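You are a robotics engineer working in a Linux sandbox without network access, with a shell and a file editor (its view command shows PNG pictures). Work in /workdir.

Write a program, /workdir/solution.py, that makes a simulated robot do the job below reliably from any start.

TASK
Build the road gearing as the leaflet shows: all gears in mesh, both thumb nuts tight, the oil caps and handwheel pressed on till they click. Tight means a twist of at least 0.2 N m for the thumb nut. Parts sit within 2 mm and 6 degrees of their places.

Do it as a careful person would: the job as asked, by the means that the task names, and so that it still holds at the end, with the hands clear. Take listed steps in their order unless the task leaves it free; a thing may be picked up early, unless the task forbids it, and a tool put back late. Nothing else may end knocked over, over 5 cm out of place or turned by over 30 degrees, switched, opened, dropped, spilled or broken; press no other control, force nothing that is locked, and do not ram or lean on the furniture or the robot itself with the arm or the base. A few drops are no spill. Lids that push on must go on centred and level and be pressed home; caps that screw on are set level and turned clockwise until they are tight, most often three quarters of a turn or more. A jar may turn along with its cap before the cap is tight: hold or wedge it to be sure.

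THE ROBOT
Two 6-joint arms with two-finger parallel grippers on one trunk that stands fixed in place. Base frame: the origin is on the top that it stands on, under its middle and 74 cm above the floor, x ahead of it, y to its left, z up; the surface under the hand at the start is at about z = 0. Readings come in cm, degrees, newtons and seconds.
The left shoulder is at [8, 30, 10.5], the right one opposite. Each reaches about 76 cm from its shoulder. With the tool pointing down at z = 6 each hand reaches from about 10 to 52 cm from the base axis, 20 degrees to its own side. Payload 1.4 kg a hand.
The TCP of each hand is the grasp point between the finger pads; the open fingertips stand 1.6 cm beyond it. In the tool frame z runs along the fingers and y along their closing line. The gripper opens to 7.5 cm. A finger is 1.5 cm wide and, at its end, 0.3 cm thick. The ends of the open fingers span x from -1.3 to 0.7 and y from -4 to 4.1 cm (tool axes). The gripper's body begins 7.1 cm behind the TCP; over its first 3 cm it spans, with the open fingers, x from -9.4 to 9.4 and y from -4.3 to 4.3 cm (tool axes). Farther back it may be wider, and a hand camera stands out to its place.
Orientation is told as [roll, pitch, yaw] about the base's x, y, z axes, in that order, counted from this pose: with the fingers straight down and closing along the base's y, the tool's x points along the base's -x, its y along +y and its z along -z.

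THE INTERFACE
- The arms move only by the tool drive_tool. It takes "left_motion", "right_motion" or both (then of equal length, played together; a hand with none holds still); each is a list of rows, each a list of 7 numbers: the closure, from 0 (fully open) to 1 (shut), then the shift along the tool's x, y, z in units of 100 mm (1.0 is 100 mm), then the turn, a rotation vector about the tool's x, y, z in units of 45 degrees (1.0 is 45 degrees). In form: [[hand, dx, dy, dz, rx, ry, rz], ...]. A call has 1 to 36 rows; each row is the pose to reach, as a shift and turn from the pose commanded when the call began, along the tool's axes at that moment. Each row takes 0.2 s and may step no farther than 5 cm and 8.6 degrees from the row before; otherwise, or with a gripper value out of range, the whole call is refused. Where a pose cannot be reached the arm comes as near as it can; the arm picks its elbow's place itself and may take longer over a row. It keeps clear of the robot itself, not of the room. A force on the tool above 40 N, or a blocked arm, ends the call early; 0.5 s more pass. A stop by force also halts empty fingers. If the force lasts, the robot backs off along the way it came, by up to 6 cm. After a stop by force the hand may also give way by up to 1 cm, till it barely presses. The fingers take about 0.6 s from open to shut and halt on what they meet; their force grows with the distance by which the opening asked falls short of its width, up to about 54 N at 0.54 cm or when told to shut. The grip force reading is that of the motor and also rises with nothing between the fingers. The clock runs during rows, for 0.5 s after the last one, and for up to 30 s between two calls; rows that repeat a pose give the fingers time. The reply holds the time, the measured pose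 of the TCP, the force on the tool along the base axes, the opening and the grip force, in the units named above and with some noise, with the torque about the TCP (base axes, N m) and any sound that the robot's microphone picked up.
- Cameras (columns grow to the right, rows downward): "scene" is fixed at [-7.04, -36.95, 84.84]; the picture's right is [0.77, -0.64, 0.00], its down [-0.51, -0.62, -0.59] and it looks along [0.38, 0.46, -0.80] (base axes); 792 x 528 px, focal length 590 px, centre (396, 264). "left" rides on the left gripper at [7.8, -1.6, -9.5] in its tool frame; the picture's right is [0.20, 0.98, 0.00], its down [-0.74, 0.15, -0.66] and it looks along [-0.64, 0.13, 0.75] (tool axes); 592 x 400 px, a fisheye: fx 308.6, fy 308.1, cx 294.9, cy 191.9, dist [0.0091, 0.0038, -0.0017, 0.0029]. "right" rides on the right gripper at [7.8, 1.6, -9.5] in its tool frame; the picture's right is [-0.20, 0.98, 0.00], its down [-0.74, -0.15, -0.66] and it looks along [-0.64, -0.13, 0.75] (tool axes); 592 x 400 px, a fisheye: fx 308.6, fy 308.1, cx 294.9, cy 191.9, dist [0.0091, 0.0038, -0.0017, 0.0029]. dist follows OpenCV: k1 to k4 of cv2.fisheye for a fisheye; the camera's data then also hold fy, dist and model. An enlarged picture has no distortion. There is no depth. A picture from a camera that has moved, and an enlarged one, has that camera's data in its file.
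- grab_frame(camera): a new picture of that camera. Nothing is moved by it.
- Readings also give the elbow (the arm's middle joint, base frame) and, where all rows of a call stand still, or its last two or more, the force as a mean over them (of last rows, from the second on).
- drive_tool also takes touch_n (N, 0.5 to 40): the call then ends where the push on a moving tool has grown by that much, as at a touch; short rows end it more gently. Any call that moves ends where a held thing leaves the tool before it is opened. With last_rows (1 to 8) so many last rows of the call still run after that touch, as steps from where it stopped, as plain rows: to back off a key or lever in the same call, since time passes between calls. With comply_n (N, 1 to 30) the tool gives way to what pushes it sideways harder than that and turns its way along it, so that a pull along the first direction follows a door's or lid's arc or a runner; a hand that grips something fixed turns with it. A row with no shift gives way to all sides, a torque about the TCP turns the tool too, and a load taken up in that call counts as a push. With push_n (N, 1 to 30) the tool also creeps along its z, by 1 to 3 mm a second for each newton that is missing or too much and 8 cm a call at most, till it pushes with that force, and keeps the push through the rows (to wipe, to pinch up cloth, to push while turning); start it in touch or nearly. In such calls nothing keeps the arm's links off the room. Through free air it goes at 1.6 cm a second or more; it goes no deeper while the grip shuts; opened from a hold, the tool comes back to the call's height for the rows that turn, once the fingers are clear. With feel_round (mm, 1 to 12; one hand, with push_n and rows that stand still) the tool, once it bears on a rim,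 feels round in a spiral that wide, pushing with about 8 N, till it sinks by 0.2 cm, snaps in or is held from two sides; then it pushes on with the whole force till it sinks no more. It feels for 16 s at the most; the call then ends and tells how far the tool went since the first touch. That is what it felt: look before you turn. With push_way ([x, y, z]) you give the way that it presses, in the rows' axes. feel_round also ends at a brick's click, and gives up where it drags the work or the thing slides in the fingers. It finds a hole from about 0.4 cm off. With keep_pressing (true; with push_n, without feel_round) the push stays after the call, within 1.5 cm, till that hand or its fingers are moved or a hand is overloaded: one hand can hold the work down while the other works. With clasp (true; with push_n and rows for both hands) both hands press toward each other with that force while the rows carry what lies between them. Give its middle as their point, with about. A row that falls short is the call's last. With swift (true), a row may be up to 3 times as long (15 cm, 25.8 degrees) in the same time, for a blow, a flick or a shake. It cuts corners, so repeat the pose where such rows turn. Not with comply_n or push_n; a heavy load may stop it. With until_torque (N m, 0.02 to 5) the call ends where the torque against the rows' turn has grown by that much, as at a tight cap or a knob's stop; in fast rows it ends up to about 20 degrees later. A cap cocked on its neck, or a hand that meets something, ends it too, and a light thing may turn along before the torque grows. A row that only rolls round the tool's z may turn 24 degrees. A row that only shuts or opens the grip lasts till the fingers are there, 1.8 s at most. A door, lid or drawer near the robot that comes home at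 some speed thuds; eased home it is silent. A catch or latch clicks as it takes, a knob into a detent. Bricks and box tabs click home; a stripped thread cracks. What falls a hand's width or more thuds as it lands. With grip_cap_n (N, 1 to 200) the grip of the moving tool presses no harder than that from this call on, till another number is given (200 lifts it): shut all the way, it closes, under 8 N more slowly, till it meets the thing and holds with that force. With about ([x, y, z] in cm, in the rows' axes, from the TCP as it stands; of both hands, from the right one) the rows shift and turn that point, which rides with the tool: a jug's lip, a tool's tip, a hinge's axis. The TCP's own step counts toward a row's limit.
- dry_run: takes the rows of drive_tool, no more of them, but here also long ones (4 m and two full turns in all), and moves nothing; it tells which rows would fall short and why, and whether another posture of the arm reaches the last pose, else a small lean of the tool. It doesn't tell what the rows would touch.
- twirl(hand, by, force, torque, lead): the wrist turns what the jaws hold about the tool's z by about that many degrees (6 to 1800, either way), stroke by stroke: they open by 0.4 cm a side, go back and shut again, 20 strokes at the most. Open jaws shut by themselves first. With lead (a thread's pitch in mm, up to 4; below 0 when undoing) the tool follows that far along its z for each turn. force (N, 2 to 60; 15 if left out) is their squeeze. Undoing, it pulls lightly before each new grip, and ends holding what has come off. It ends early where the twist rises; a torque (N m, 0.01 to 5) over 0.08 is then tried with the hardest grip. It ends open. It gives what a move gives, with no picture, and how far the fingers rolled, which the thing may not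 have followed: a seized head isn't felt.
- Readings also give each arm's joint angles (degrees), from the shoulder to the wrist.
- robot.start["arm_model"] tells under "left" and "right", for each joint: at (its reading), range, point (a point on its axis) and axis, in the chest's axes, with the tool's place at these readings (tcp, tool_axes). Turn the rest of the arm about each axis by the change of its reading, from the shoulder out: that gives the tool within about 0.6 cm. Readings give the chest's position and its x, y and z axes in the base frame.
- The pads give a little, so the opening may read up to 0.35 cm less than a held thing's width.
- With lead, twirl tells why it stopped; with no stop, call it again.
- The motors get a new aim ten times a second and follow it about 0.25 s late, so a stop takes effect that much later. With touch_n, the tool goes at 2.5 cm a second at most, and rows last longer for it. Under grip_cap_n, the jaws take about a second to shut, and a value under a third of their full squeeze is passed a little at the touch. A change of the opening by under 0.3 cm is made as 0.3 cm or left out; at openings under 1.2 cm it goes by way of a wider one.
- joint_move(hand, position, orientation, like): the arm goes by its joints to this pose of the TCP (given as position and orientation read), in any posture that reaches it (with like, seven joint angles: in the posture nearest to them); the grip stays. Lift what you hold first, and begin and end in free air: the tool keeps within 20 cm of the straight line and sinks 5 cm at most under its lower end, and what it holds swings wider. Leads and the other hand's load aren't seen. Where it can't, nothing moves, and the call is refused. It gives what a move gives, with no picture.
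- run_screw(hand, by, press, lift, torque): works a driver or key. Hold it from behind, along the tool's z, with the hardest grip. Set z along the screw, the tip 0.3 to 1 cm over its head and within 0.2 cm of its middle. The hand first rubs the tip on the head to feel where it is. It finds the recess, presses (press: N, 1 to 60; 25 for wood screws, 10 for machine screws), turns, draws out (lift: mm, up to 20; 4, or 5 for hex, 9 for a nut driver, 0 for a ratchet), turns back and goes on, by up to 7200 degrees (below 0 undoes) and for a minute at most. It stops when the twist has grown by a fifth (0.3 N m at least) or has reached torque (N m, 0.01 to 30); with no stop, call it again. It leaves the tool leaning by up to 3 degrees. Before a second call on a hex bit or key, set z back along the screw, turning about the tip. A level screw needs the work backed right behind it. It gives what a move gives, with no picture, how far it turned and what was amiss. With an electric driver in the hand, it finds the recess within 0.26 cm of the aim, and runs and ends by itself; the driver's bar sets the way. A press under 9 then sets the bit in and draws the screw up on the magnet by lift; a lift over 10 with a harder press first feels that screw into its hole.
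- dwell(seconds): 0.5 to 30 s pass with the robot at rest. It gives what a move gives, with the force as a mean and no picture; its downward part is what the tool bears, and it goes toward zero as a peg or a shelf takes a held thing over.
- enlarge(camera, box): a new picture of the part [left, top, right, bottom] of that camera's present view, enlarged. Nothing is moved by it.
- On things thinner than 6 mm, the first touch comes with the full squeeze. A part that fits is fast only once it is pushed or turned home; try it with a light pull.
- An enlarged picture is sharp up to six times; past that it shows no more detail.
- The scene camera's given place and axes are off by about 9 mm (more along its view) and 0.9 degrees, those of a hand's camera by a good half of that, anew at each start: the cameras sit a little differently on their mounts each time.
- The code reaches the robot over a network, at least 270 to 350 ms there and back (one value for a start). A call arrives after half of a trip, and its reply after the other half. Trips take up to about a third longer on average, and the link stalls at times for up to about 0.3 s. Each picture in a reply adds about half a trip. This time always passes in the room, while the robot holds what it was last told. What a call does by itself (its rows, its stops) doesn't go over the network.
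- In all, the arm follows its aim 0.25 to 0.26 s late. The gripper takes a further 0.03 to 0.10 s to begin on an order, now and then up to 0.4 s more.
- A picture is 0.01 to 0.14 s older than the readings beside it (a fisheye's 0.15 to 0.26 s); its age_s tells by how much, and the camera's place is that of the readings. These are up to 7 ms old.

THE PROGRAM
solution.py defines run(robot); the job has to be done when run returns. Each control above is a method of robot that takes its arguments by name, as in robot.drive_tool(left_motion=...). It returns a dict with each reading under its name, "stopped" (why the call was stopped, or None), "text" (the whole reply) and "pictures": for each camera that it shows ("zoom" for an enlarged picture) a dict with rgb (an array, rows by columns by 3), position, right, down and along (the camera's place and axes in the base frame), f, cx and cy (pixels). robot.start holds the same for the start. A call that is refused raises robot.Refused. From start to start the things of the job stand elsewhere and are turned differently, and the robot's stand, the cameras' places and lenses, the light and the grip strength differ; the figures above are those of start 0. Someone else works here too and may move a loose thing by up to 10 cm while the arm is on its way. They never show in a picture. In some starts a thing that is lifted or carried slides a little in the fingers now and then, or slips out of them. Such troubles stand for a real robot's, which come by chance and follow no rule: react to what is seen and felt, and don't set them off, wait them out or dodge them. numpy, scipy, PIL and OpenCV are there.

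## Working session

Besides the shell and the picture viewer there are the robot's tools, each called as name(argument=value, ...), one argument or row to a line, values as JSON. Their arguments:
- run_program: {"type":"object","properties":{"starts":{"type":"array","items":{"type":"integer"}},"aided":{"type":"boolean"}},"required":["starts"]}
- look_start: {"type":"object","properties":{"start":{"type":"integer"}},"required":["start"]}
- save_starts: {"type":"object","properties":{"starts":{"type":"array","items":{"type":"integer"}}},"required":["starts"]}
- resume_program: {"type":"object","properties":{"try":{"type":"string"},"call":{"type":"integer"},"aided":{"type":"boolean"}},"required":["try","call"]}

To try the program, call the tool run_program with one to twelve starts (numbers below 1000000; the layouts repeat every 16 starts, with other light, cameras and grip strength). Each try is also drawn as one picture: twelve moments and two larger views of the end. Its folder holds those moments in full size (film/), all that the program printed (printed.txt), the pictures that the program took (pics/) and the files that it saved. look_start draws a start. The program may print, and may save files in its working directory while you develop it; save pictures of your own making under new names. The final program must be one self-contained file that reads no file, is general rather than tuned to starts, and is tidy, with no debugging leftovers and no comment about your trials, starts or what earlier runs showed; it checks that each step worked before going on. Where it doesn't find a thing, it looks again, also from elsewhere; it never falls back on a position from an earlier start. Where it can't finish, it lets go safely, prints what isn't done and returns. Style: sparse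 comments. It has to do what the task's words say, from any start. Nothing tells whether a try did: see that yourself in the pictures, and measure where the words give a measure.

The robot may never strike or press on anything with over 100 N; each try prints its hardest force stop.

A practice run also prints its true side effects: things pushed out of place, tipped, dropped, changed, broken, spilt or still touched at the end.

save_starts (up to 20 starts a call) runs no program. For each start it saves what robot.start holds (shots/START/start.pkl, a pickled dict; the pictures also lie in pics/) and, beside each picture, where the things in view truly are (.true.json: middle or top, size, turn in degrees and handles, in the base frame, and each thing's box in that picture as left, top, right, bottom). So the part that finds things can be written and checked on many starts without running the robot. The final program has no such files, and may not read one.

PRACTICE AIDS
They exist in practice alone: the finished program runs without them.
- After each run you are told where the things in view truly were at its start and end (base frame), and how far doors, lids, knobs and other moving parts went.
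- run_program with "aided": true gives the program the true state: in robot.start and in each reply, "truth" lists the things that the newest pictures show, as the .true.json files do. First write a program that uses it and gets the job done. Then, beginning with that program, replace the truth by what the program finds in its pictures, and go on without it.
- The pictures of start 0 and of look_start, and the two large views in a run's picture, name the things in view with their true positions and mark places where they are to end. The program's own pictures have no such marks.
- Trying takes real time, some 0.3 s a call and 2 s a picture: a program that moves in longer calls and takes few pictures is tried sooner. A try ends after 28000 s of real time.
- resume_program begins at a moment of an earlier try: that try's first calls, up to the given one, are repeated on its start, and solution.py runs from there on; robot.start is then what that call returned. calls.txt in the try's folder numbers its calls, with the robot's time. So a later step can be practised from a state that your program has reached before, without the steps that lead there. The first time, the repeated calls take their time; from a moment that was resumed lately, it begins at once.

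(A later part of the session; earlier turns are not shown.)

```bash
cd /workdir; sed -n 430,830p src/60_hands.py
```

```text
    apart = np.array([(norm(apply(arm.hold @ g, hand[:, None, :3]) - fingers[:, :3]) - hand[:, 3:] - fingers[:, 3]).min() for g in G])
    return G[apart > max(0.3, min(apart.max() - 0.2, 2.0))], width


def drawn_back(T, by):
    return T @ pose(p=-by * EZ)


def next_postures(kind, T):
    """Sets of postures in which to lay down a part that is at T. A squat one is let go aslant, to fall the rest of a quarter turn."""
    if not lies(kind, T):
        return postures(kind)[:1]
    return postures(kind)[kind is CAP:2] + [tipped(kind, 20)] * (kind in (SHORT, TALL, NUT, WHEEL))


def cheapest(plans):
    return min(filter(None, plans), key=lambda plan: plan.cost, default=None)


def best_plan(part, takes, puts):
    """The cheapest grasp that one of the takes shares with a put of the same arm, or None."""
    grasps, plans = grasps_of(part.kind), []
    for take, put in itertools.product(takes, puts):
        cost = take.cost + put.cost + grasps.cost
        k = cost.argmin()
        if take.arm is put.arm and cost[k] < np.inf:
            plans.append(Plan(take.arm, part, take.T, put.T, grasps.width[k], take.poses[k], put.poses[k], cost[k],
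                              inv(grasps.G[k]), grasps.width[k] + take.spare + 0.1))
    return cheapest(plans)


class Hands(Lookout):
    """Takes parts, carries them and puts them down."""

    def takes(self, part, solid):
        for spare in (1.1, 0.6):
            ways = [way_to_hold(arm, part.kind, T, solid, self.way_out(part), spare)
                    for arm in self.arms for T in equivalents(part.kind, part.T)]
            ways = [way for way in ways if way.cost.min() < np.inf]
            if ways:
                break
        return ways

    def way_out(self, part):
        """How far a part must be lifted to come free."""
        on_pin = part.kind not in (AXLE, PINION) and BED.distance(part.centre * [1, 1, 0] + 3 * EZ) < (2 if part.kind is BRIDGE else 0.3)
        return max(3.0, 11.2 - part.T[2, 3]) if on_pin else 3.0

    def spare_places(self, part, sets):
        """Poses for a part on the bare table in these sets of postures, the roomy ones near the bed first."""
        kind, step = part.kind, 12
        known = self.furniture + self.things(part) + sum(map(stand_solid, self.arms), self.fence)
        P = self.cells[::step, ::step][swell(self.bare, -4 * min(kind.extent + 0.5, 4))[::step, ::step]]
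        turns = yaws(45, 360) if kind is BRIDGE else np.concatenate([poses[::max(len(poses) // 9, 1)] for poses in sets])
        poses = (pose(p=P)[:, None] @ turns).reshape(-1, 4, 4)
        space = known.distance(apply(poses, kind.skin[::3]), 5.0).min(1)
        cost = norm(poses[:, :2, 3]) / 6 - space + 2 * scatter(len(poses))[:, part.moves % 7]
        poses = list(poses[space > 2.0][np.argsort(cost[space > 2.0])])
        if kind is BRIDGE and self.rest is not None and norm(part.centre - self.rest[:3, 3] - 1.6 * EZ) > 0.6:
            rests = self.rest @ yaws(180, 360) @ pose(p=1.2 * EZ)
            poses = [T for T in rests if self.things(part).distance(apply(T, kind.skin)).min() > 0.5] + poses
        return poses

    def relay(self, part, takes, onward):
        """The best plan to put a part down elsewhere; onward tells what it costs to go on from there."""
        kind, solid, found = part.kind, self.solid(part), []
        for T in self.spare_places(part, next_postures(kind, part.T))[:500]:
            rest = onward(T if kind is BRIDGE else on_level(kind, T))
            if rest < np.inf:
                plan = best_plan(part, takes, [way_to_hold(w.arm, kind, T, solid, 3.0, 0.8, w.cost < np.inf) for w in takes])
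                if plan:
                    plan.cost = 0.5 * plan.cost + rest + 3
                    found.append(plan)
            if len(found) == 6:
                break
        return cheapest(found)

    def resting_place(self, arm, part, hold, gap, onward=lambda T: 0):
        """A spare place for a part that is held so, and the tool's pose there."""
        kind, gap, solid, found = part.kind, min(gap + 0.8, FULL_GAP), self.solid(part), []
        hand, spins = balls(gap), np.eye(4)[None] if kind is BRIDGE else yaws(5, 360)

        def options():
            for goal in self.spare_places(part, postures(kind)[:2])[:1500]:
                poses = goal @ spins @ inv(hold)
                poses = poses[(np.abs(poses[:, 2, 1]) < 0.4) & (poses[:, 2, 2] < 0.1)]
                poses = poses[(apply(poses, hand[:, :3])[..., 2] > hand[:, 3]).all(1)]
                if len(poses):
                    yield goal, poses
        for goal, poses in itertools.islice(options(), 150):
            cost = reach_costs(arm, poses, solid, np.full(len(poses), gap), (0.0, 3.5)) + 2 * poses[:, 2, 2]
            if cost.min() < np.inf:
                found.append((0.5 * cost.min() + min(onward(goal), 30) + 2 * (lies(kind, goal) != (kind is CAP)), goal, poses[cost.argmin()]))
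            if sum(f[0] < 20 for f in found) == 6:
                break
        if found:
            return min(found, key=lambda f: f[0])[1:]
        return (None, None) if to_pass_on(part, hold) else self.righting_place(arm, part, hold, gap)

    def righting_place(self, arm, part, hold, gap):
        """Where to let a part that is held so touch the table as near to upright as can be, and the tool's pose there."""
        kind, options = part.kind, []
        if kind is BRIDGE:
            A = grid([0], around(120), [0, 0.3, 0.6, 1])
            poses = pose(spin(EY, A[:, 1])) @ pose(p=-kind.middle) @ inv(hold)
            A, poses = A[poses[:, 2, 2] < -0.3], poses[poses[:, 2, 2] < -0.3]
        else:
            A = grid(around(12), np.arange(-66, 67, 3) * DEG, [0, 1, 2, 3])
            poses = pose(spin(EZ, A[:, 0]) @ spin(EY, A[:, 1]) @ DOWN) @ pose(p=-apply(hold, kind.middle))
        poses = shifted(poses, (A[:, 2:] - apply(poses @ hold, kind.skin)[..., 2].min(1, keepdims=True)) * EZ)
        tilt = np.arccos((poses @ hold)[:, 2, 2].clip(-1, 0.75 if kind is BRIDGE else 1))
        falls_back = np.maximum(tilt - (120 if kind is BRIDGE else 102 if kind.extent < 2 else 84) * DEG, 0)
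        for place in [T for T in self.spare_places(part, postures(kind)[:1]) if T[2, 3] < 0.1][:60 if kind is BRIDGE else 25]:
            there = place @ poses
            cost = 0.2 * reach_costs(arm, there, self.solid(part), np.full(len(A), gap), (0.0, 3.5)) + (tilt + 3 * falls_back) / (10 * DEG)
            cost += A[:, 2] * (4 if kind is BRIDGE else 1)
            options.append((cost.min(), there[cost.argmin()]))
        cost, T = min(options, key=lambda o: o[0], default=(np.inf, None))
        return (T @ hold, T) if cost < np.inf else (None, None)

    def rescue(self, part, give, onward=lambda T: 0, without=None):
        """A plan that takes a part from an awkward place by any grasp at all, give nearer to other things than usual."""
        kind, plans = part.kind, []
        T = equivalents(kind, part.T)[0]
        poses, holds, widths, openings, costs = odd_grasps(kind, T, 0.7 - give)
        lift, solid = hover_lift(kind, T, poses, self.way_out(part) - 1), self.solid(part, without).widened(-give)
        for arm in self.arms:
            cost = costs + 2 * reach_costs(arm, poses, solid, openings, (0.0, lift, lift / 2), give)
            for k in (k for k in np.argsort(cost)[:3] if cost[k] < np.inf):
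                goal, place = self.resting_place(arm, part, holds[k], widths[k], onward)
                if goal is not None or to_pass_on(part, holds[k]):
                    plans.append(Plan(arm, part, T, goal, widths[k], poses[k], place, cost[k], holds[k], openings[k]))
                    break
        return cheapest(plans)

    def unblock(self, part, give):
        """A plan that moves away a loose neighbour which keeps the fingers from a part, or None."""
        def gap_to(other, T=None):
            return other.kind.solid.at(other.T if T is None else T).distance(part.centre, 12.0)
        for other in sorted((p for p in self.parts if p is not part and not p.seat and gap_to(p) < 7), key=gap_to):
            if self.takes(part, self.solid(part, other)) or self.rescue(part, give, without=other):
                def onward(T):
                    return 0 if gap_to(other, T) > 8 else np.inf
                plan = self.relay(other, self.takes(other, self.solid(other)), onward)
                if plan:
                    return plan
        return None

    def plan(self, parts, seat):
        """The next move that brings one of the parts toward the seat, or None."""
        kind, takes, puts = seat.kind, {}, {}
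        wanted = np.abs(grasps_of(kind).pitch) <= 30 if kind is NUT else grasps_of(kind).pitch > -50
        for part in parts:
            solid = self.solid(part)
            takes[part] = self.takes(part, solid)
            puts[part] = [way_to_hold(arm, kind, seat.T, solid, seat.entry - seat.z + 1.5, 0.8, wanted) for arm in self.arms]

        def onward(part, T):
            plan = best_plan(part, [way_to_hold(w.arm, kind, T, self.solid(part), 3.0, 1.1, w.cost < np.inf) for w in puts[part]], puts[part])
            return plan.cost if plan else np.inf
        best = cheapest(best_plan(part, takes[part], puts[part]) for part in parts)
        if best:
            best.seat = seat if np.allclose(best.goal, seat.T) else None
            if best.cost < 8 or best.part.moves >= 2:
                return best
        for part in sorted(filter(takes.get, parts), key=lambda p: p.moves):
            best = cheapest((best, self.relay(part, takes[part], functools.partial(onward, part))))
            if best:
                return best
        for give, part in itertools.product((0.0, 0.15, 0.3), parts):
            best = self.rescue(part, give, functools.partial(onward, part)) or self.unblock(part, give)
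            if best:
                log('RESCUE', give, best.part.kind.name, 'opening', best.opening, 'width', best.width)
                return best
        return None

    def fetch(self, plan):
        """Takes the part as planned. False if a closer look calls for a new plan."""
        arm, part, kind = plan.arm, plan.part, plan.part.kind
        lift = hover_lift(kind, part.T, plan.pick, self.way_out(part) - 1) * EZ
        while arm.slack(arm.inverse(shifted(plan.pick, lift + 0.5 * EZ))) > 3 * DEG and lift[2] < self.way_out(part):
            lift = lift + 0.5 * EZ
        arm.opening = min(plan.opening, FULL_GAP)
        self.go(arm, arm.inverse(shifted(plan.pick, lift)))
        known, tumbled = part.sure, part.tumbled
        self.recheck(arm, part)
        pick = carried_over(kind, plan.start, part.T, plan.pick)
        if part.kind is not kind or part.tumbled != tumbled or not known and norm(pick[:3, 3] - plan.pick[:3, 3]) > 0.7:
            return False
        arm.approach(shifted(pick, lift - 0.7 * EZ), PAD, 0.12, 2)
        for touch in (9, 13):
            stopped = arm.sink(pick, 1.0, touch_n=touch)
            if norm(arm.T[:3, 3] - pick[:3, 3]) < 0.18:
                break
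        log('  descent', arm.T[:3, 3] - pick[:3, 3], 'F', arm.get('contact_force'))
        if stopped == UNREACHED and norm(arm.T[:3, 3] - pick[:3, 3]) > 0.3:
            arm.shunned.append(arm.inverse(pick))
            raise Trouble(f'the {kind.name} is out of reach')
        if norm(arm.T[:3, 3] - pick[:3, 3]) < 0.5:
            arm.grip(0, 200 if kind is BRIDGE else 30)
        off = inv(arm.T) @ pick
        if plan.goal is None and not arm.opening:
            arm.lift(1.5)
        log('  gap', arm.gap, 'of', plan.width, 'force', arm.get('finger_force'), arm.get('contact_force'))
        if abs(arm.gap - plan.width + 0.1) > 0.38:
            arm.grip(plan.opening)
            arm.lift(lift[2])
            self.forget(part)
            raise Trouble(f'the fingers missed the {kind.name}')
        # The closing fingers centre the part between them.
        arm.load, arm.held_gap, arm.hold = part, arm.gap, shifted(off @ plan.hold, -off[1, 3] * EY)
        if kind.wheels:
            arm.hold = arm.hold @ pose(spin(EZ, heading((inv(pick @ plan.hold) @ part.T)[:3, 0])))
        part.moves += 1
        self.homes.setdefault(kind, []).extend([part.T] * (not part.tumbled and not lies(kind, part.T)) + [plan.goal] * bool(plan.seat))
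        arm.lift(lift[2])
        return True

    def study_hold(self, arm):
        """Measures how the load sits in the fingers, in which it may have slid or swung. False if it can't be made out."""
        part, kind = arm.load, arm.load.kind
        view = self.close_view(arm, kind, arm.T @ arm.hold, 1.8)
        tool, blocked = view.T @ inv(arm.mount()), self.blocker(view, part)
        held, across = tool @ arm.hold, tool[:3, 1]

        def fit_from(T, swing=0.08):
            return locate(view, kind, T, [0.4, 0.1, 0.4, 0.02, swing, 0.02], [0.15, 0.06, 0.12, 0.012, 0.6 * swing, 0.012], blocked, tool[:3, :3])
        best, down = fit_from(held), unit(across[2] * across - EZ)
        slid = [shifted(held, d * down) for d in (0.7, 1.4, 2.1, -0.7)]
        swung = [turned(S, apply(tool, PAD), across, a * DEG) for S in (held, slid[0]) for a in (-13, 13, -27, 27, -42, 42)]
        for starts, swing, good in ((slid, 0.08, 0.56), (swung, 0.14, 0.46)):
            if best.score < good:
                fits = [fit_from(T, swing) for T in starts]
                fits = [fit for fit in fits if fit.score > best.score + 0.04 and kind.solid.at(fit.T).distance(apply(tool, TIP * EZ)) < 0.3]
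                best = max([best, *fits], key=lambda fit: fit.score)
        if kind is BRIDGE and (best.score < 0.44 or arm.hold[2, 2] > 0.5):
            # Its plain face fits either side fairly, its face with the bosses only the right one.
            best = max([best, *map(fit_from, overturned(kind, best.T))], key=lambda fit: fit.score - 0.11 * (fit.T[:3, 2] @ tool[:3, 2] > 0.5))
        note('hold', view, kind, best)
        log('  hold', best.score, 'foot', (inv(tool) @ best.T)[:3, 3] - arm.hold[:3, 3], 'turn', rotvec((inv(tool) @ best.T @ inv(arm.hold))[:3, :3]) / DEG)
        if best.score > 0.3:
            arm.hold = inv(tool) @ best.T
        return best.score > 0.3

    def aimed(self, arm, T, like, mate=None):
        """The tool pose near like that holds the load at T; mate is the heading wanted for one of its teeth."""
        kind, held = arm.load.kind, like @ arm.hold
        if kind is BRIDGE:
            return T @ inv(arm.hold)
        R = aligning(held[:3, 2], T[:3, 2]) @ held[:3, :3]
        if mate is not None:
            R = spin(EZ, wrap(mate - heading(R[:, 0]), 2 * np.pi / kind.wheels[0][0])) @ R
        return pose(R, T[:3, 3]) @ inv(arm.hold)

    def line_up(self, arm, T, points):
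        """Brings points of the tool to their places at T by sight, since the joints' play doesn't show in their readings."""
        for _ in range(4):
            arm.approach(T, points)
            self.sight(arm)
            off = apply(arm.T, points) - apply(T, points)
            log('  at', off)
            if norm(off[:, :2]).max() < (0.07 if slanted(T) else 0.1) or off[:, 2].max() > 0.45:
                break
        return off[:, 2].max() < 0.45

    def lower(self, arm, T, within, touches=(7, 10, 12)):
        """Lowers the load till the tool is at T or it bears on something. Gives the height that is left."""
        for k, touch in enumerate(touches):
            arm.sink(shifted(T, -(0.25 + 0.3 * k) * EZ), 0.35, touch_n=touch, learn=0, rest=2)
            left = ((arm.T - T) @ arm.hold)[2, 3]
            log('  lower', ((arm.T - T) @ arm.hold)[:3, 3], 'F', arm.get('contact_force'), 'M', arm.get('moment'))
            if left < within:
                break
        return left

    def wiggle(self, arm, T, radius):
        """Rubs the load round in a spiral, turning it to and fro, while the tool aims at T."""
        a, held, pace = np.linspace(0, 1, 90), T @ arm.hold, 0.25
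        size = radius * np.sin(np.pi * a) ** 0.5
        poses = turned(T, held[:3, 3], EZ, size * np.sin(6 * np.pi * a) / max(arm.load.kind.extent, 3))
        if arm.load.kind is BRIDGE:
            # It swings about the pinion shaft, which enters it first, and is rocked and bobbed so as not to jam.
            poses = turned(T, apply(held, BUSH_Y[0] * EY), EZ, size * np.sin(6 * np.pi * a) / 8)
            poses = turned(poses, apply(held, BRIDGE.middle), EY, 3 * DEG * np.sin(8 * np.pi * a))
            poses, pace = shifted(poses, 0.4 * np.sin(14 * np.pi * a)[:, None] * EZ), 0.45
        arm.trace(np.concatenate([[arm.T], shifted(poses, size[:, None] * ring(4 * np.pi * a))]), pace, learn=0)

    def rise(self, arm):
        """Lifts the hand and its load straight up till they are clear."""
        poses = shifted(arm.T, np.arange(0, 10, 0.5)[:, None] * EZ)
        Q = arm.inverse(poses @ inv(arm.fix))
        Q = Q[np.cumprod(arm.slack(Q) > DEG) > 0]
        best = np.minimum(room(arm, Q, self.solid(), arm.gap, True), 1.0).argmax() if len(Q) else 0
        if best:
            arm.lift(0.5 * best)

    def open_wide(self, arm):
        solid = self.solid()
        arm.grip(next((gap for gap in (FULL_GAP, 6.0, 4.5) if room(arm, arm.q[None], solid, gap)[0] > 0.3), arm.opening))

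    def let_go(self, arm, T, lift=3.0):
        """Opens the fingers from the load, which is taken to stay at T, and lifts them clear."""
        part, arm.load = arm.load, None
        part.T = T
        arm.command = arm.command @ twist(0.6 * untwist(inv(arm.command) @ arm.reading()))
        arm.drive([arm.command] * 2)
        arm.grip(arm.gap + 1.0)
        if abs(arm.T[2, 1]) > 0.42:
            # One finger is under the part.
            arm.move(drawn_back(arm.T, 2.5), pace=0.4, learn=0)
        arm.lift(hover_lift(part.kind, T, arm.T, lift))

    def set_down(self, arm, goal, like):
        part = arm.load
        self.go(arm, arm.inverse(shifted(like, hover_lift(part.kind, goal, like, 3.0) * EZ)))
        self.study_hold(arm)
        if angle_between((like @ arm.hold)[:3, 2], goal[:3, 2]) > np.pi / 2:
            raise Trouble(f'the {part.kind.name} is upside down')
        T = self.aimed(arm, goal, like)
        arm.approach(shifted(T, 0.9 * EZ), PAD, 0.2, 2)
        self.lower(arm, T, 0.05, (5, 7))
        part.sure, part.tumbled = False, may_topple(part.kind, goal)
        self.let_go(arm, shifted(goal, ((arm.T - T) @ arm.hold)[:3, 3] * [1, 1, 0]))

    def meeting(self, giver, taker, grasps, opening):
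        """A pose in the air at which the taker can reach the giver's load by one of these grasps, and that grasp."""
        s, solid = scatter(40000), self.solid()
        R = spin(EZ, s[:, 3] * np.pi) @ spin(EY, np.arccos(s[:, 4])) @ spin(EZ, s[:, 5] * np.pi)
        T = giver.station @ pose(R, s[:, :3] * [10, 26, 8] + [31, 0, 19]) @ pose(p=-giver.load.kind.middle)
        G, cost = np.resize(grasps, T.shape), T[:, 2, 3] / 5 + np.clip(1 - BED.distance(T[:, :3, 3] * [1, 1, 0], 6.0) / 6, 0, 1)
        for arm, grasp, gap, back in ((giver, inv(giver.hold), giver.gap, 0), (taker, None, opening, 0),
                                      (giver, inv(giver.hold), giver.gap, 7), (taker, None, opening, 8)):
            poses = drawn_back(T @ (G if grasp is None else grasp), back)
            cost = cost + reach_costs(arm, poses, solid.widened(2.0), np.full(len(T), gap), (0.0,)) + poses[:, 2, 2].clip(0)
            T, G, cost = (a[cost < np.inf] for a in (T, G, cost))
        for k in np.argsort(cost)[:200]:
            given, taken = giver.inverse(T[k] @ inv(giver.hold)), taker.inverse(drawn_back(T[k] @ G[k], 7))
            if (room(giver, given[None], solid + stand_solid(taker), giver.gap, True)[0] > 3
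                    and room(taker, taken[None], arm_solid(giver, given), opening)[0] > 1.5):
                return T[k], G[k]
        raise Trouble('the hands cannot meet')

    def spot(self, taker, giver, T, reach):
        """Where the giver's load, expected within reach of T, is for the other hand."""
        kind = giver.load.kind
        view = self.close_view(taker, kind, T, reach + 1.5)
        own, tilt = self.blocker(view), np.array([1, 1, 1 if kind is BRIDGE else 0.01]) * (0.02 + 0.03 * reach)
        fit = locate(view, kind, T, [reach] * 3 + [*tilt], [0.6 * reach] * 3 + [*tilt],
                     lambda X: own(X) | in_fingers(apply(giver.hold @ inv(T), X), giver.gap, 0.05), T[:3, :3], int(700 + 2500 * reach))
        note('spot', view, kind, fit)
        log('  spot', fit.score, untwist(inv(T) @ fit.T) / [1, 1, 1, DEG, DEG, DEG])
        if fit.score < 0.3:
            raise Trouble(f'the {taker.name} hand cannot make out the {kind.name}')
        return fit.T

    def hand_over(self, giver):
        """Passes the giver's load to the other hand, which takes it from its upper side."""
        taker, part = self.other(giver), giver.load
        part.moves += 1
        grasps, width = counter_grasps(giver)
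        if not len(grasps):
            raise Trouble(f'there is no room for two hands on the {part.kind.name}')
        T, G = self.meeting(giver, taker, grasps, min(width + 1.8, FULL_GAP))
        log('PASS', part.kind.name, giver.name, 'at', T[:3, 3], 'axis', T[:3, 2], 'grasps', len(grasps), 't', self.robot.t)
        self.go(giver, giver.inverse(T @ inv(giver.hold)))
        T, taker.opening = giver.T @ giver.hold, min(width + 1.8, FULL_GAP)
        self.go(taker, taker.inverse(drawn_back(T @ G, 7)), make_way=False)
        try:
            for reach, back in ((2.2, 4.0), (0.9, 2.2), (0.4, 0), (0.3, 0)):
                T = self.spot(taker, giver, T, reach)
                if taker.move(drawn_back(T @ G, back), pace=0.6, learn=0.7, rest=2):
                    raise Trouble(f'the {taker.name} hand cannot get to the {part.kind.name}')
                log('  near', (inv(T @ G) @ taker.T)[:3, 3])
            hold = inv(taker.T) @ T
            taker.grip(0, 200 if part.kind is BRIDGE else 30)
            log('  gap', taker.gap, 'of', width, giver.gap)
            if abs(taker.gap - width + 0.1) > 0.38:
                raise Trouble(f'the fingers missed the {part.kind.name}')
            giver.load, taker.load, taker.held_gap, taker.hold = None, part, taker.gap, shifted(hold, -(hold @ G)[1, 3] * EY)
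        finally:
            free = taker if giver.load else giver
            free.grip(free.opening or free.gap + 1.6)
            free.move(drawn_back(free.T, 6), pace=0.8, learn=0)

    def put_away(self, arm):
        """Frees a hand of its load, on some spare place or into the other hand."""
        self.study_hold(arm)
        goal, place = self.resting_place(arm, arm.load, arm.hold, arm.gap)
        if goal is not None:
            self.set_down(arm, goal, place)
        elif to_pass_on(arm.load, arm.hold):
            self.hand_over(arm)
        else:
            raise Trouble(f'there is no place for the {arm.load.kind.name}')
```

```bash
cd /workdir; grep -v '^  \|^calib\|^   #' runs/038_start5/log.txt | cut -c1-200 | tail -30; echo; tail -n 60 runs/038_start5/log.txt | head -45 | cut -c1-180; cat exp/devlib.py
```

```text
block 85.57 [7.54, -25.4] -0.08 0.62 shown 0.76
sweep [11.5, 0.0, 0.0] ['short spacer', 'double gear', 'bearing bridge', 'oil cap']
rest 12.16 [28.15, 15.18] 0.0
sweep [-20.75, 6.25, 0.0] ['oil cap']
sweep [28.75, -0.5, 0.0] ['oil cap']
sweep [-18.25, 18.0, 0.0] ['oil cap']
sweep [13.75, -16.5, 0.0] ['oil cap']
sweep [-15.25, 34.5, 0.0] ['oil cap']
sweep [32.5, 13.5, 0.0] ['oil cap']
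sweep [-24.0, 31.75, 0.0] ['oil cap']
sweep [34.25, -5.5, 0.0] ['oil cap']
sweep [34.25, -20.5, 0.0] ['oil cap']
sweep [34.25, 21.75, 0.0] ['oil cap']
sweep [34.75, 6.0, 0.0] ['oil cap']
sweep [-6.25, -26.0, 0.0] ['oil cap']
sweep [-15.75, -53.0, 0.0] ['oil cap']
CHECKPOINT 14 call 138 t 278.9 real 189
MOUNT handwheel 8.14 right cost 0.9 from [14.31, -24.91, 2.91] to [0.0, 8.14, 9.3] slant [17.93, 18.0] t 278.9
TROUBLE the handwheel is not where it was  ['advance:2710', 'fetch:2419', 'recheck:2069']
EXAMINE handwheel [14.31, -24.91, 2.56] nothing 0.49
EXAMINE handwheel [0.0, -10.0, 3.17] nothing 0.14
EXAMINE handwheel [0.0, 0.0, 3.17] nothing 0.12
EXAMINE handwheel [0.0, 10.0, 3.17] nothing 0.16
sweep [18.5, -35.75, 0.0] ['handwheel', 'oil cap']
sweep [12.25, -16.25, 0.0] ['handwheel', 'oil cap']
MOUNT handwheel 8.14 right cost 1.14 from [14.1, -25.02, 2.75] to [0.0, 8.14, 9.3] slant [17.93, 18.0] t 418.1
GOT handwheel 0 t 436.1
Traceback (most recent call last):
<run_path>.Trouble: there is no clear way for the right arm


   #168 sight
  bed 219 0.95
  sight [-0.2, -0.13, 0.02] [-0.08, -0.42, 0.1]
   #169 sight
  bed 267 0.91
  sight [0.08, -0.1, -0.04] [0.35, -0.09, -0.28]
   #170 sight
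   #171 hunt
   #172 hunt
   #173 hunt
EXAMINE handwheel [0.0, 0.0, 3.17] nothing 0.12
  bed 220 0.92
  sight [-0.03, -0.2, -0.06] [0.37, -0.3, -0.23]
   #174 sight
  bed 133 1.0
  sight [0.01, -0.31, -0.08] [0.68, -0.02, 0.45]
   #175 sight
  bed 224 0.9
  sight [-0.09, -0.08, -0.12] [0.2, -0.21, -0.01]
   #176 sight
   #177 hunt
   #178 hunt
   #179 hunt
EXAMINE handwheel [0.0, 10.0, 3.17] nothing 0.16
sweep [18.5, -35.75, 0.0] ['handwheel', 'oil cap']
   #180 explore
sweep [12.25, -16.25, 0.0] ['handwheel', 'oil cap']
   #181 explore
    guess handwheel  1.0 0.59 0.95
  found handwheel [14.1, -25.02, 2.75] 0.95
  found None [14.62, -25.75, 0.0] 0.55
  found None [21.88, -30.25, 0.0] 0.55
    guess pinion shaft lies 0.78 0.56 0.82
    guess tall spacer lies 0.7 0.18 0.27
    guess pinion shaft lies 0.67 0.22 0.45
    guess tall spacer  0.64 0.03 0.14
    guess thumb nut  0.48 0.04 0.19
    guess pinion shaft  0.48 0.12 0.12
  found pinion shaft [-10.51, -36.0, 1.44] 0.82
  found None [-9.75, -37.62, 0.0] 0.55
MOUNT handwheel 8.14 right cost 1.14 from [14.1, -25.02, 2.75] to [0.0, 8.14, 9.3] slant [17.93, 18.0] t 418.1
   #189 look
  look [0.61] [0.03, -0.23, -0.24]
  descent [0.02, -0.07, 0.02] F [0.1, -0.1, 1.2]
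  gap 4.69 of 4.8 force 29.0 [0.0, -0.9, 0.4]
import pickle, time, os, traceback, signal, threading
BORN, LAST, LIMIT = time.time(), [time.time()], [4500]
class Overdue(BaseException): pass
def watchdog(*a):
    if time.time() - LAST[0] > 400 or time.time() - BORN > LIMIT[0]:
        log('WATCHDOG', ''.join(traceback.format_stack(a[1])[-8:])); save(); os._exit(3)
def guard():
    try: signal.signal(signal.SIGALRM, watchdog); signal.setitimer(signal.ITIMER_REAL, 10, 10)
    except ValueError:
        import sys; me = threading.get_ident()
        def loop():
            while True: time.sleep(10); watchdog(0, sys._current_frames()[me])
        threading.Thread(target=loop, daemon=True).start()
LOG, JOB = [], [None]
def log(*a):
    if a[0] == 'TROUBLE': a = (*a, [f'{f.name}:{f.lineno}' for f in traceback.extract_tb(a[1].__traceback__)][1:])
    with open('log.txt', 'a') as f: print(*[(np.round(np.asarray(x, float), 2) + 0).tolist() if isinstance(x, (np.ndarray, float, np.floating)) or isinstance(x, list) and x and isinstance(x[0], float) else x for x in a], file=f)
def note(tag, v, kind=None, fit=None):
    if tag in ('identify',): return
    job = JOB[0]; arm = v.arm; d = dict(tag=tag, f=v.f, c=v.c, k=v.k, T=v.T, read=v.read, q=getattr(v, 'q', None), kind=kind and kind.name, fit=fit and fit.T, score=fit and fit.score, call=job and job.robot.n)
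    same = next((e for e in LOG[-8:] if e.get('id') == id(v) and e['sum'] == float(v.img[::9, ::9].sum())), None)
    d.update(id=id(v), sum=float(v.img[::9, ::9].sum()), rgb=same['rgb'] if same else cv2.imencode('.jpg', v.img.astype(np.uint8), [1, 95, cv2.IMWRITE_JPEG_SAMPLING_FACTOR, cv2.IMWRITE_JPEG_SAMPLING_FACTOR_444])[1])
    if arm: d.update(h=arm.name, gap=arm.gap, tool=arm.T, mount=arm.mount(), lens=arm.lens, hold=arm.hold, load=arm.load and arm.load.kind.name)
    if job: d.update(parts=[(p.kind.name, p.T, bool(p.seat)) for p in job.parts])
    LOG.append(d)
    if tag != 'guess': log('   #%d' % (len(LOG) - 1), tag)
def save():
    pickle.dump(LOG, open('log.pkl', 'wb'))
class Counted:
    def __init__(self, robot, n=0): guard(); self.r, self.n, self.start, self.Refused, self.t, self.last = robot, n, robot.start, robot.Refused, 0, None
    def __getattr__(self, name):
        f = getattr(self.r, name)
        def call(**k):
            self.n += 1; LAST[0] = time.time(); out = f(**k); LAST[0] = time.time(); self.t = out.get('t', self.t); self.last = out
            if out.get('heard'): log('   HEARD', out['heard'], 'call', self.n)
            return out
        return call
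KINDS_BY_NAME = {k.name: k for k in KIT}
class Pk(pickle.Pickler):
    def persistent_id(self, o):
        if isinstance(o, Counted): return 'robot'
        if isinstance(o, (Turned, Bridge)): return 'kind:' + o.name
        if isinstance(o, type) and globals().get(o.__name__) is o: return 'cls:' + o.__name__
        if isinstance(o, np.ndarray) and o.ndim == 3 and o.size > 500000: return 'cells' if o.dtype == float else 'img:%d:%d' % o.shape[:2]
def checkpoint(job, name):
    job.charted = None
    for a in job.arms: a.reply = {k: v for k, v in a.reply.items() if k != 'pictures'}
    job.calls = job.robot.n
    Pk(open(f'state_{name}.pkl', 'wb')).dump(job); log('CHECKPOINT', name, 'call', job.robot.n, 't', job.robot.t, 'real', round(time.time() - BORN))
def restore(robot, path):
    class Up(pickle.Unpickler):
        def persistent_load(self, p):
            if p == 'cells': m = np.arange(-256, 257) * .25; return np.stack([*np.meshgrid(m, m), np.zeros((513, 513))], -1)
            if p[:4] == 'img:': return np.zeros((*map(int, p.split(':')[1:]), 3), np.float32)
            return robot if p == 'robot' else KINDS_BY_NAME[p[5:]] if p[:5] == 'kind:' else globals()[p[4:]]
    job = Up(open(path, 'rb')).load()
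    for a in job.arms: a.__dict__.setdefault('caution', CAUTION)
    [job.__dict__.setdefault(k, v) for k, v in dict(refuted=[], homes={}, combed={}, charted=None, berth=Solid([]), oddities=[], lost=None).items()]; job.__dict__.setdefault('block', np.eye(4))
    return job
```

```bash
cd /workdir; grep -n 'found [a-z]\|HEARD\|CHECKP\|TROUBLE\|look ' runs/038_start5/log.txt | cut -c1-150 | head -50; ls runs/038_start5 runs/038_start5/film; cat runs/038_start5/*.txt | grep -i 'pinion\|short' | grep -v guess | head; grep -n -i 'stop\|heard\|thud' runs/038_start5/calls.txt | head
```

```text
43:  found oil cap [-7.1, 6.58, 0.86] 0.79
52:  found tall spacer [-3.54, 21.08, 1.0] 1.08
58:  found thumb nut [-20.2, -14.99, 0.72] 1.17
66:  found double gear [4.93, 24.58, 1.59] 0.94
69:  found handwheel [14.31, -24.91, 2.91] 1.03
82:  found final drive gear [20.64, 27.16, 1.1] 0.97
90:  found pinion shaft [-2.79, -37.36, 4.09] 0.94
102:  found oil cap [12.11, -36.92, 0.86] 0.85
111:  found thumb nut [17.82, -43.59, 0.71] 1.17
116:  found bearing bridge [10.9, 0.03, 0.47] 1.0
125:  found double gear [18.02, 9.98, 1.39] 0.95
131:  found short spacer [19.05, -12.57, 0.4] 1.01
178:  found short spacer [-9.93, -17.52, 0.49] 0.61
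199:  found short spacer [-2.73, 24.72, 0.52] 0.72
234:CHECKPOINT 14 call 138 t 278.9 real 189
238:  look [0.01] [-0.62, 0.0, -0.01]
239:TROUBLE the handwheel is not where it was  ['advance:2710', 'fetch:2419', 'recheck:2069']
245:  found short spacer [16.38, -14.32, 0.42] 0.95
323:  found handwheel [14.1, -25.02, 2.75] 0.95
332:  found pinion shaft [-10.51, -36.0, 1.44] 0.82
336:  look [0.61] [0.03, -0.23, -0.24]
runs/038_start5:
calls.txt
film
film.png
log.pkl
log.txt
pics
printed.txt
solution.py
start.pkl
state_14.pkl

runs/038_start5/film:
00_0s.png
01_19s.png
02_32s.png
03_63s.png
04_91s.png
05_128s.png
06_148s.png
07_184s.png
08_240s.png
09_305s.png
10_362s.png
11_436s.png
  found pinion shaft [-2.79, -37.36, 4.09] 0.94
sweep [11.5, 0.0, 0.0] ['short spacer', 'double gear', 'bearing bridge', 'oil cap']
  found short spacer [19.05, -12.57, 0.4] 1.01
  found short spacer [-9.93, -17.52, 0.49] 0.61
  found short spacer [-2.73, 24.72, 0.52] 0.72
  found short spacer [16.38, -14.32, 0.42] 0.95
  found pinion shaft [-10.51, -36.0, 1.44] 0.82
```

View /workdir/runs/038_start5/film.png

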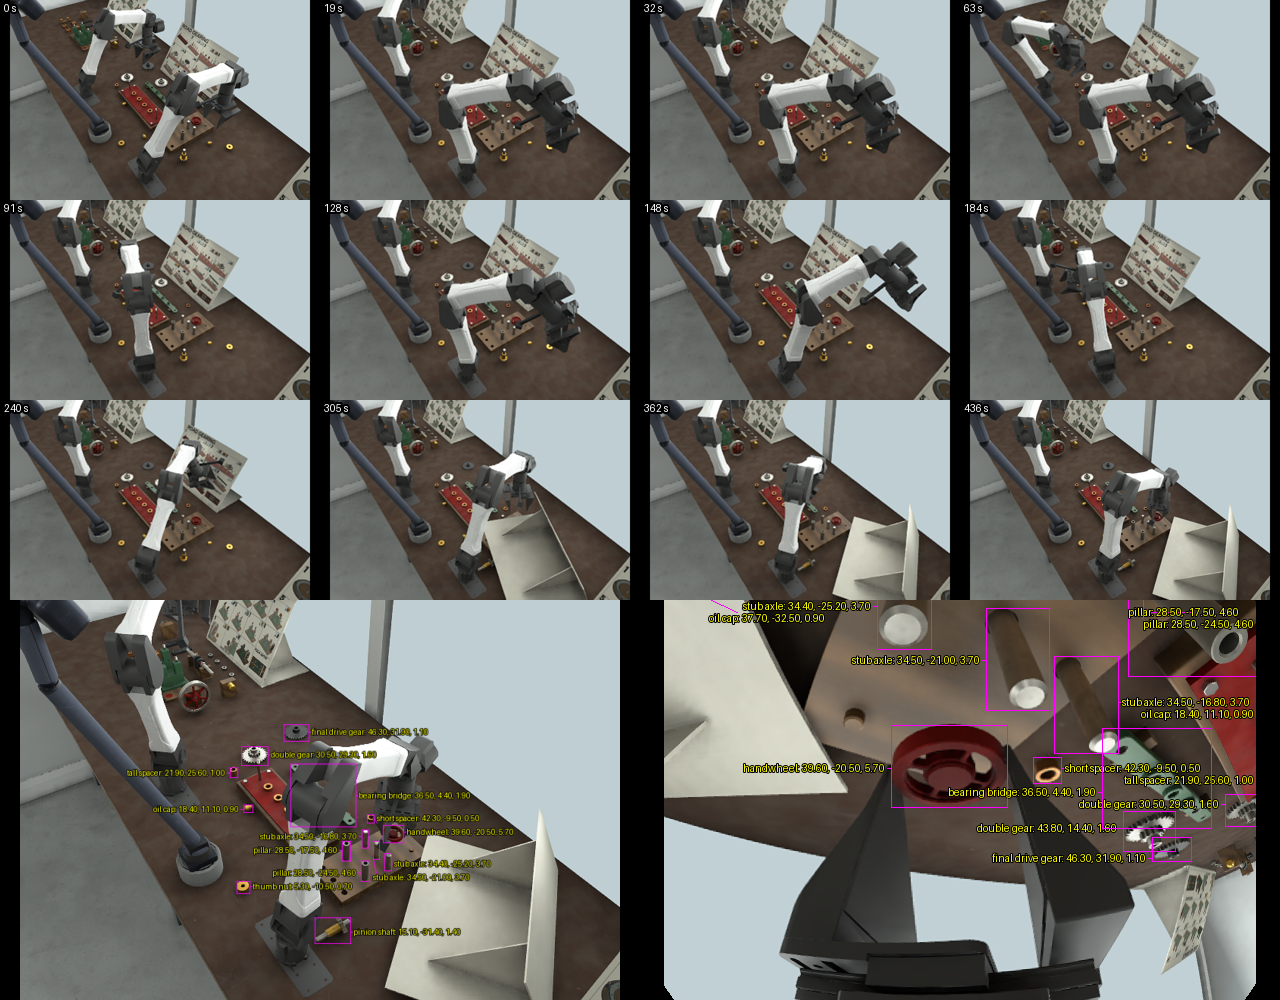

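```bash
cd /workdir; sed -n 130,246p runs/038_start5/log.txt | grep -v guess | cut -c1-150; sed -n 95,150p runs/038_start5/calls.txt | cut -c1-130
```

```text
  found short spacer [19.05, -12.57, 0.4] 1.01
  found None [19.38, -12.88, 0.0] 0.55
  found None [27.62, -8.75, 0.0] 0.55
  found None [32.25, -7.62, 0.0] 0.55
sweep [-20.75, 6.25, 0.0] ['oil cap']
   #86 explore
  found None [4.0, 29.38, 0.0] 0.55
  found None [-23.0, 20.0, 0.0] 0.55
  found None [-22.88, -28.62, 0.0] 0.55
sweep [28.75, -0.5, 0.0] ['oil cap']
   #87 explore
  found None [12.88, -10.0, 0.0] 0.55
  found None [12.88, 10.25, 0.0] 0.55
  found None [-4.38, -23.12, 0.0] 0.55
sweep [-18.25, 18.0, 0.0] ['oil cap']
   #98 explore
  found None [7.0, 29.5, 0.0] 0.55
  found None [-22.88, 20.25, 0.0] 0.55
  found None [10.75, 29.5, 0.0] 0.55
  found None [-13.62, 46.5, 0.0] 0.55
sweep [13.75, -16.5, 0.0] ['oil cap']
   #103 explore
  found short spacer [-9.93, -17.52, 0.49] 0.61
  found None [-10.75, -17.88, 0.0] 0.55
  found None [-22.88, -28.0, 0.0] 0.55
sweep [-15.25, 34.5, 0.0] ['oil cap']
   #109 explore
  found None [-22.88, 18.75, 0.0] 0.55
  found None [21.12, 42.0, 0.0] 0.55
  found None [-25.0, 40.0, 0.0] 0.55
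sweep [32.5, 13.5, 0.0] ['oil cap']
   #116 explore
sweep [-24.0, 31.75, 0.0] ['oil cap']
   #117 explore
  found None [-1.5, 19.12, 0.0] 0.55
  found short spacer [-2.73, 24.72, 0.52] 0.72
  found None [-2.12, 26.88, 0.0] 0.55
  found None [-23.25, 21.0, 0.0] 0.55
  found None [5.25, 31.12, 0.0] 0.55
sweep [34.25, -5.5, 0.0] ['oil cap']
   #120 explore
  found None [9.12, -13.88, 0.0] 0.55
sweep [34.25, -20.5, 0.0] ['oil cap']
   #121 explore
  found None [-25.25, -15.5, 0.0] 0.55
  found None [31.88, -14.38, 0.0] 0.55
sweep [34.25, 21.75, 0.0] ['oil cap']
   #124 explore
  found None [31.12, 14.5, 0.0] 0.55
sweep [34.75, 6.0, 0.0] ['oil cap']
   #130 explore
  found None [9.75, -14.5, 0.0] 0.55
sweep [-6.25, -26.0, 0.0] ['oil cap']
   #131 explore
  found None [-0.12, -26.5, 0.0] 0.55
  found None [22.62, -44.38, 0.0] 0.55
sweep [-15.75, -53.0, 0.0] ['oil cap']
   #137 explore
CHECKPOINT 14 call 138 t 278.9 real 189
MOUNT handwheel 8.14 right cost 0.9 from [14.31, -24.91, 2.91] to [0.0, 8.14, 9.3] slant [17.93, 18.0] t 278.9
  aslant 0.01 1.08
   #138 look
  look [0.01] [-0.62, 0.0, -0.01]
TROUBLE the handwheel is not where it was  ['advance:2710', 'fetch:2419', 'recheck:2069']
   #139 explore
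  found short spacer [16.38, -14.32, 0.42] 0.95
  found None [16.5, -14.12, 0.0] 0.55
95 189.6 s drive_tool
96 190.0 s grab_frame
97 190.6 s enlarge
98 191.4 s enlarge
99 195.9 s drive_tool
100 196.2 s grab_frame
101 196.7 s enlarge
102 197.4 s enlarge
103 198.0 s enlarge
104 205.5 s drive_tool
105 211.1 s drive_tool
106 212.8 s drive_tool
107 213.2 s grab_frame
108 219.2 s drive_tool
109 220.8 s drive_tool
110 227.1 s drive_tool
111 228.6 s drive_tool
112 228.8 s grab_frame
113 229.4 s enlarge
114 230.2 s enlarge
115 231.0 s enlarge
116 231.7 s enlarge
117 236.6 s drive_tool
118 236.9 s grab_frame
119 237.6 s enlarge
120 240.1 s drive_tool
121 240.5 s grab_frame
122 241.0 s enlarge
123 241.5 s enlarge
124 248.8 s drive_tool
125 250.4 s drive_tool
126 254.2 s drive_tool
127 254.6 s grab_frame
128 255.1 s enlarge
129 258.5 s drive_tool
130 259.0 s grab_frame
131 259.5 s enlarge
132 264.2 s drive_tool
133 264.5 s grab_frame
134 265.2 s enlarge
135 265.6 s enlarge
136 273.4 s drive_tool
137 278.9 s drive_tool
138 279.3 s grab_frame
139 285.9 s drive_tool
140 289.6 s drive_tool
141 289.9 s enlarge
142 295.1 s drive_tool
143 295.5 s grab_frame
144 296.0 s enlarge
145 296.9 s enlarge
146 299.4 s drive_tool
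147 299.8 s grab_frame
148 300.2 s enlarge
149 304.1 s drive_tool
150 304.4 s grab_frame
```

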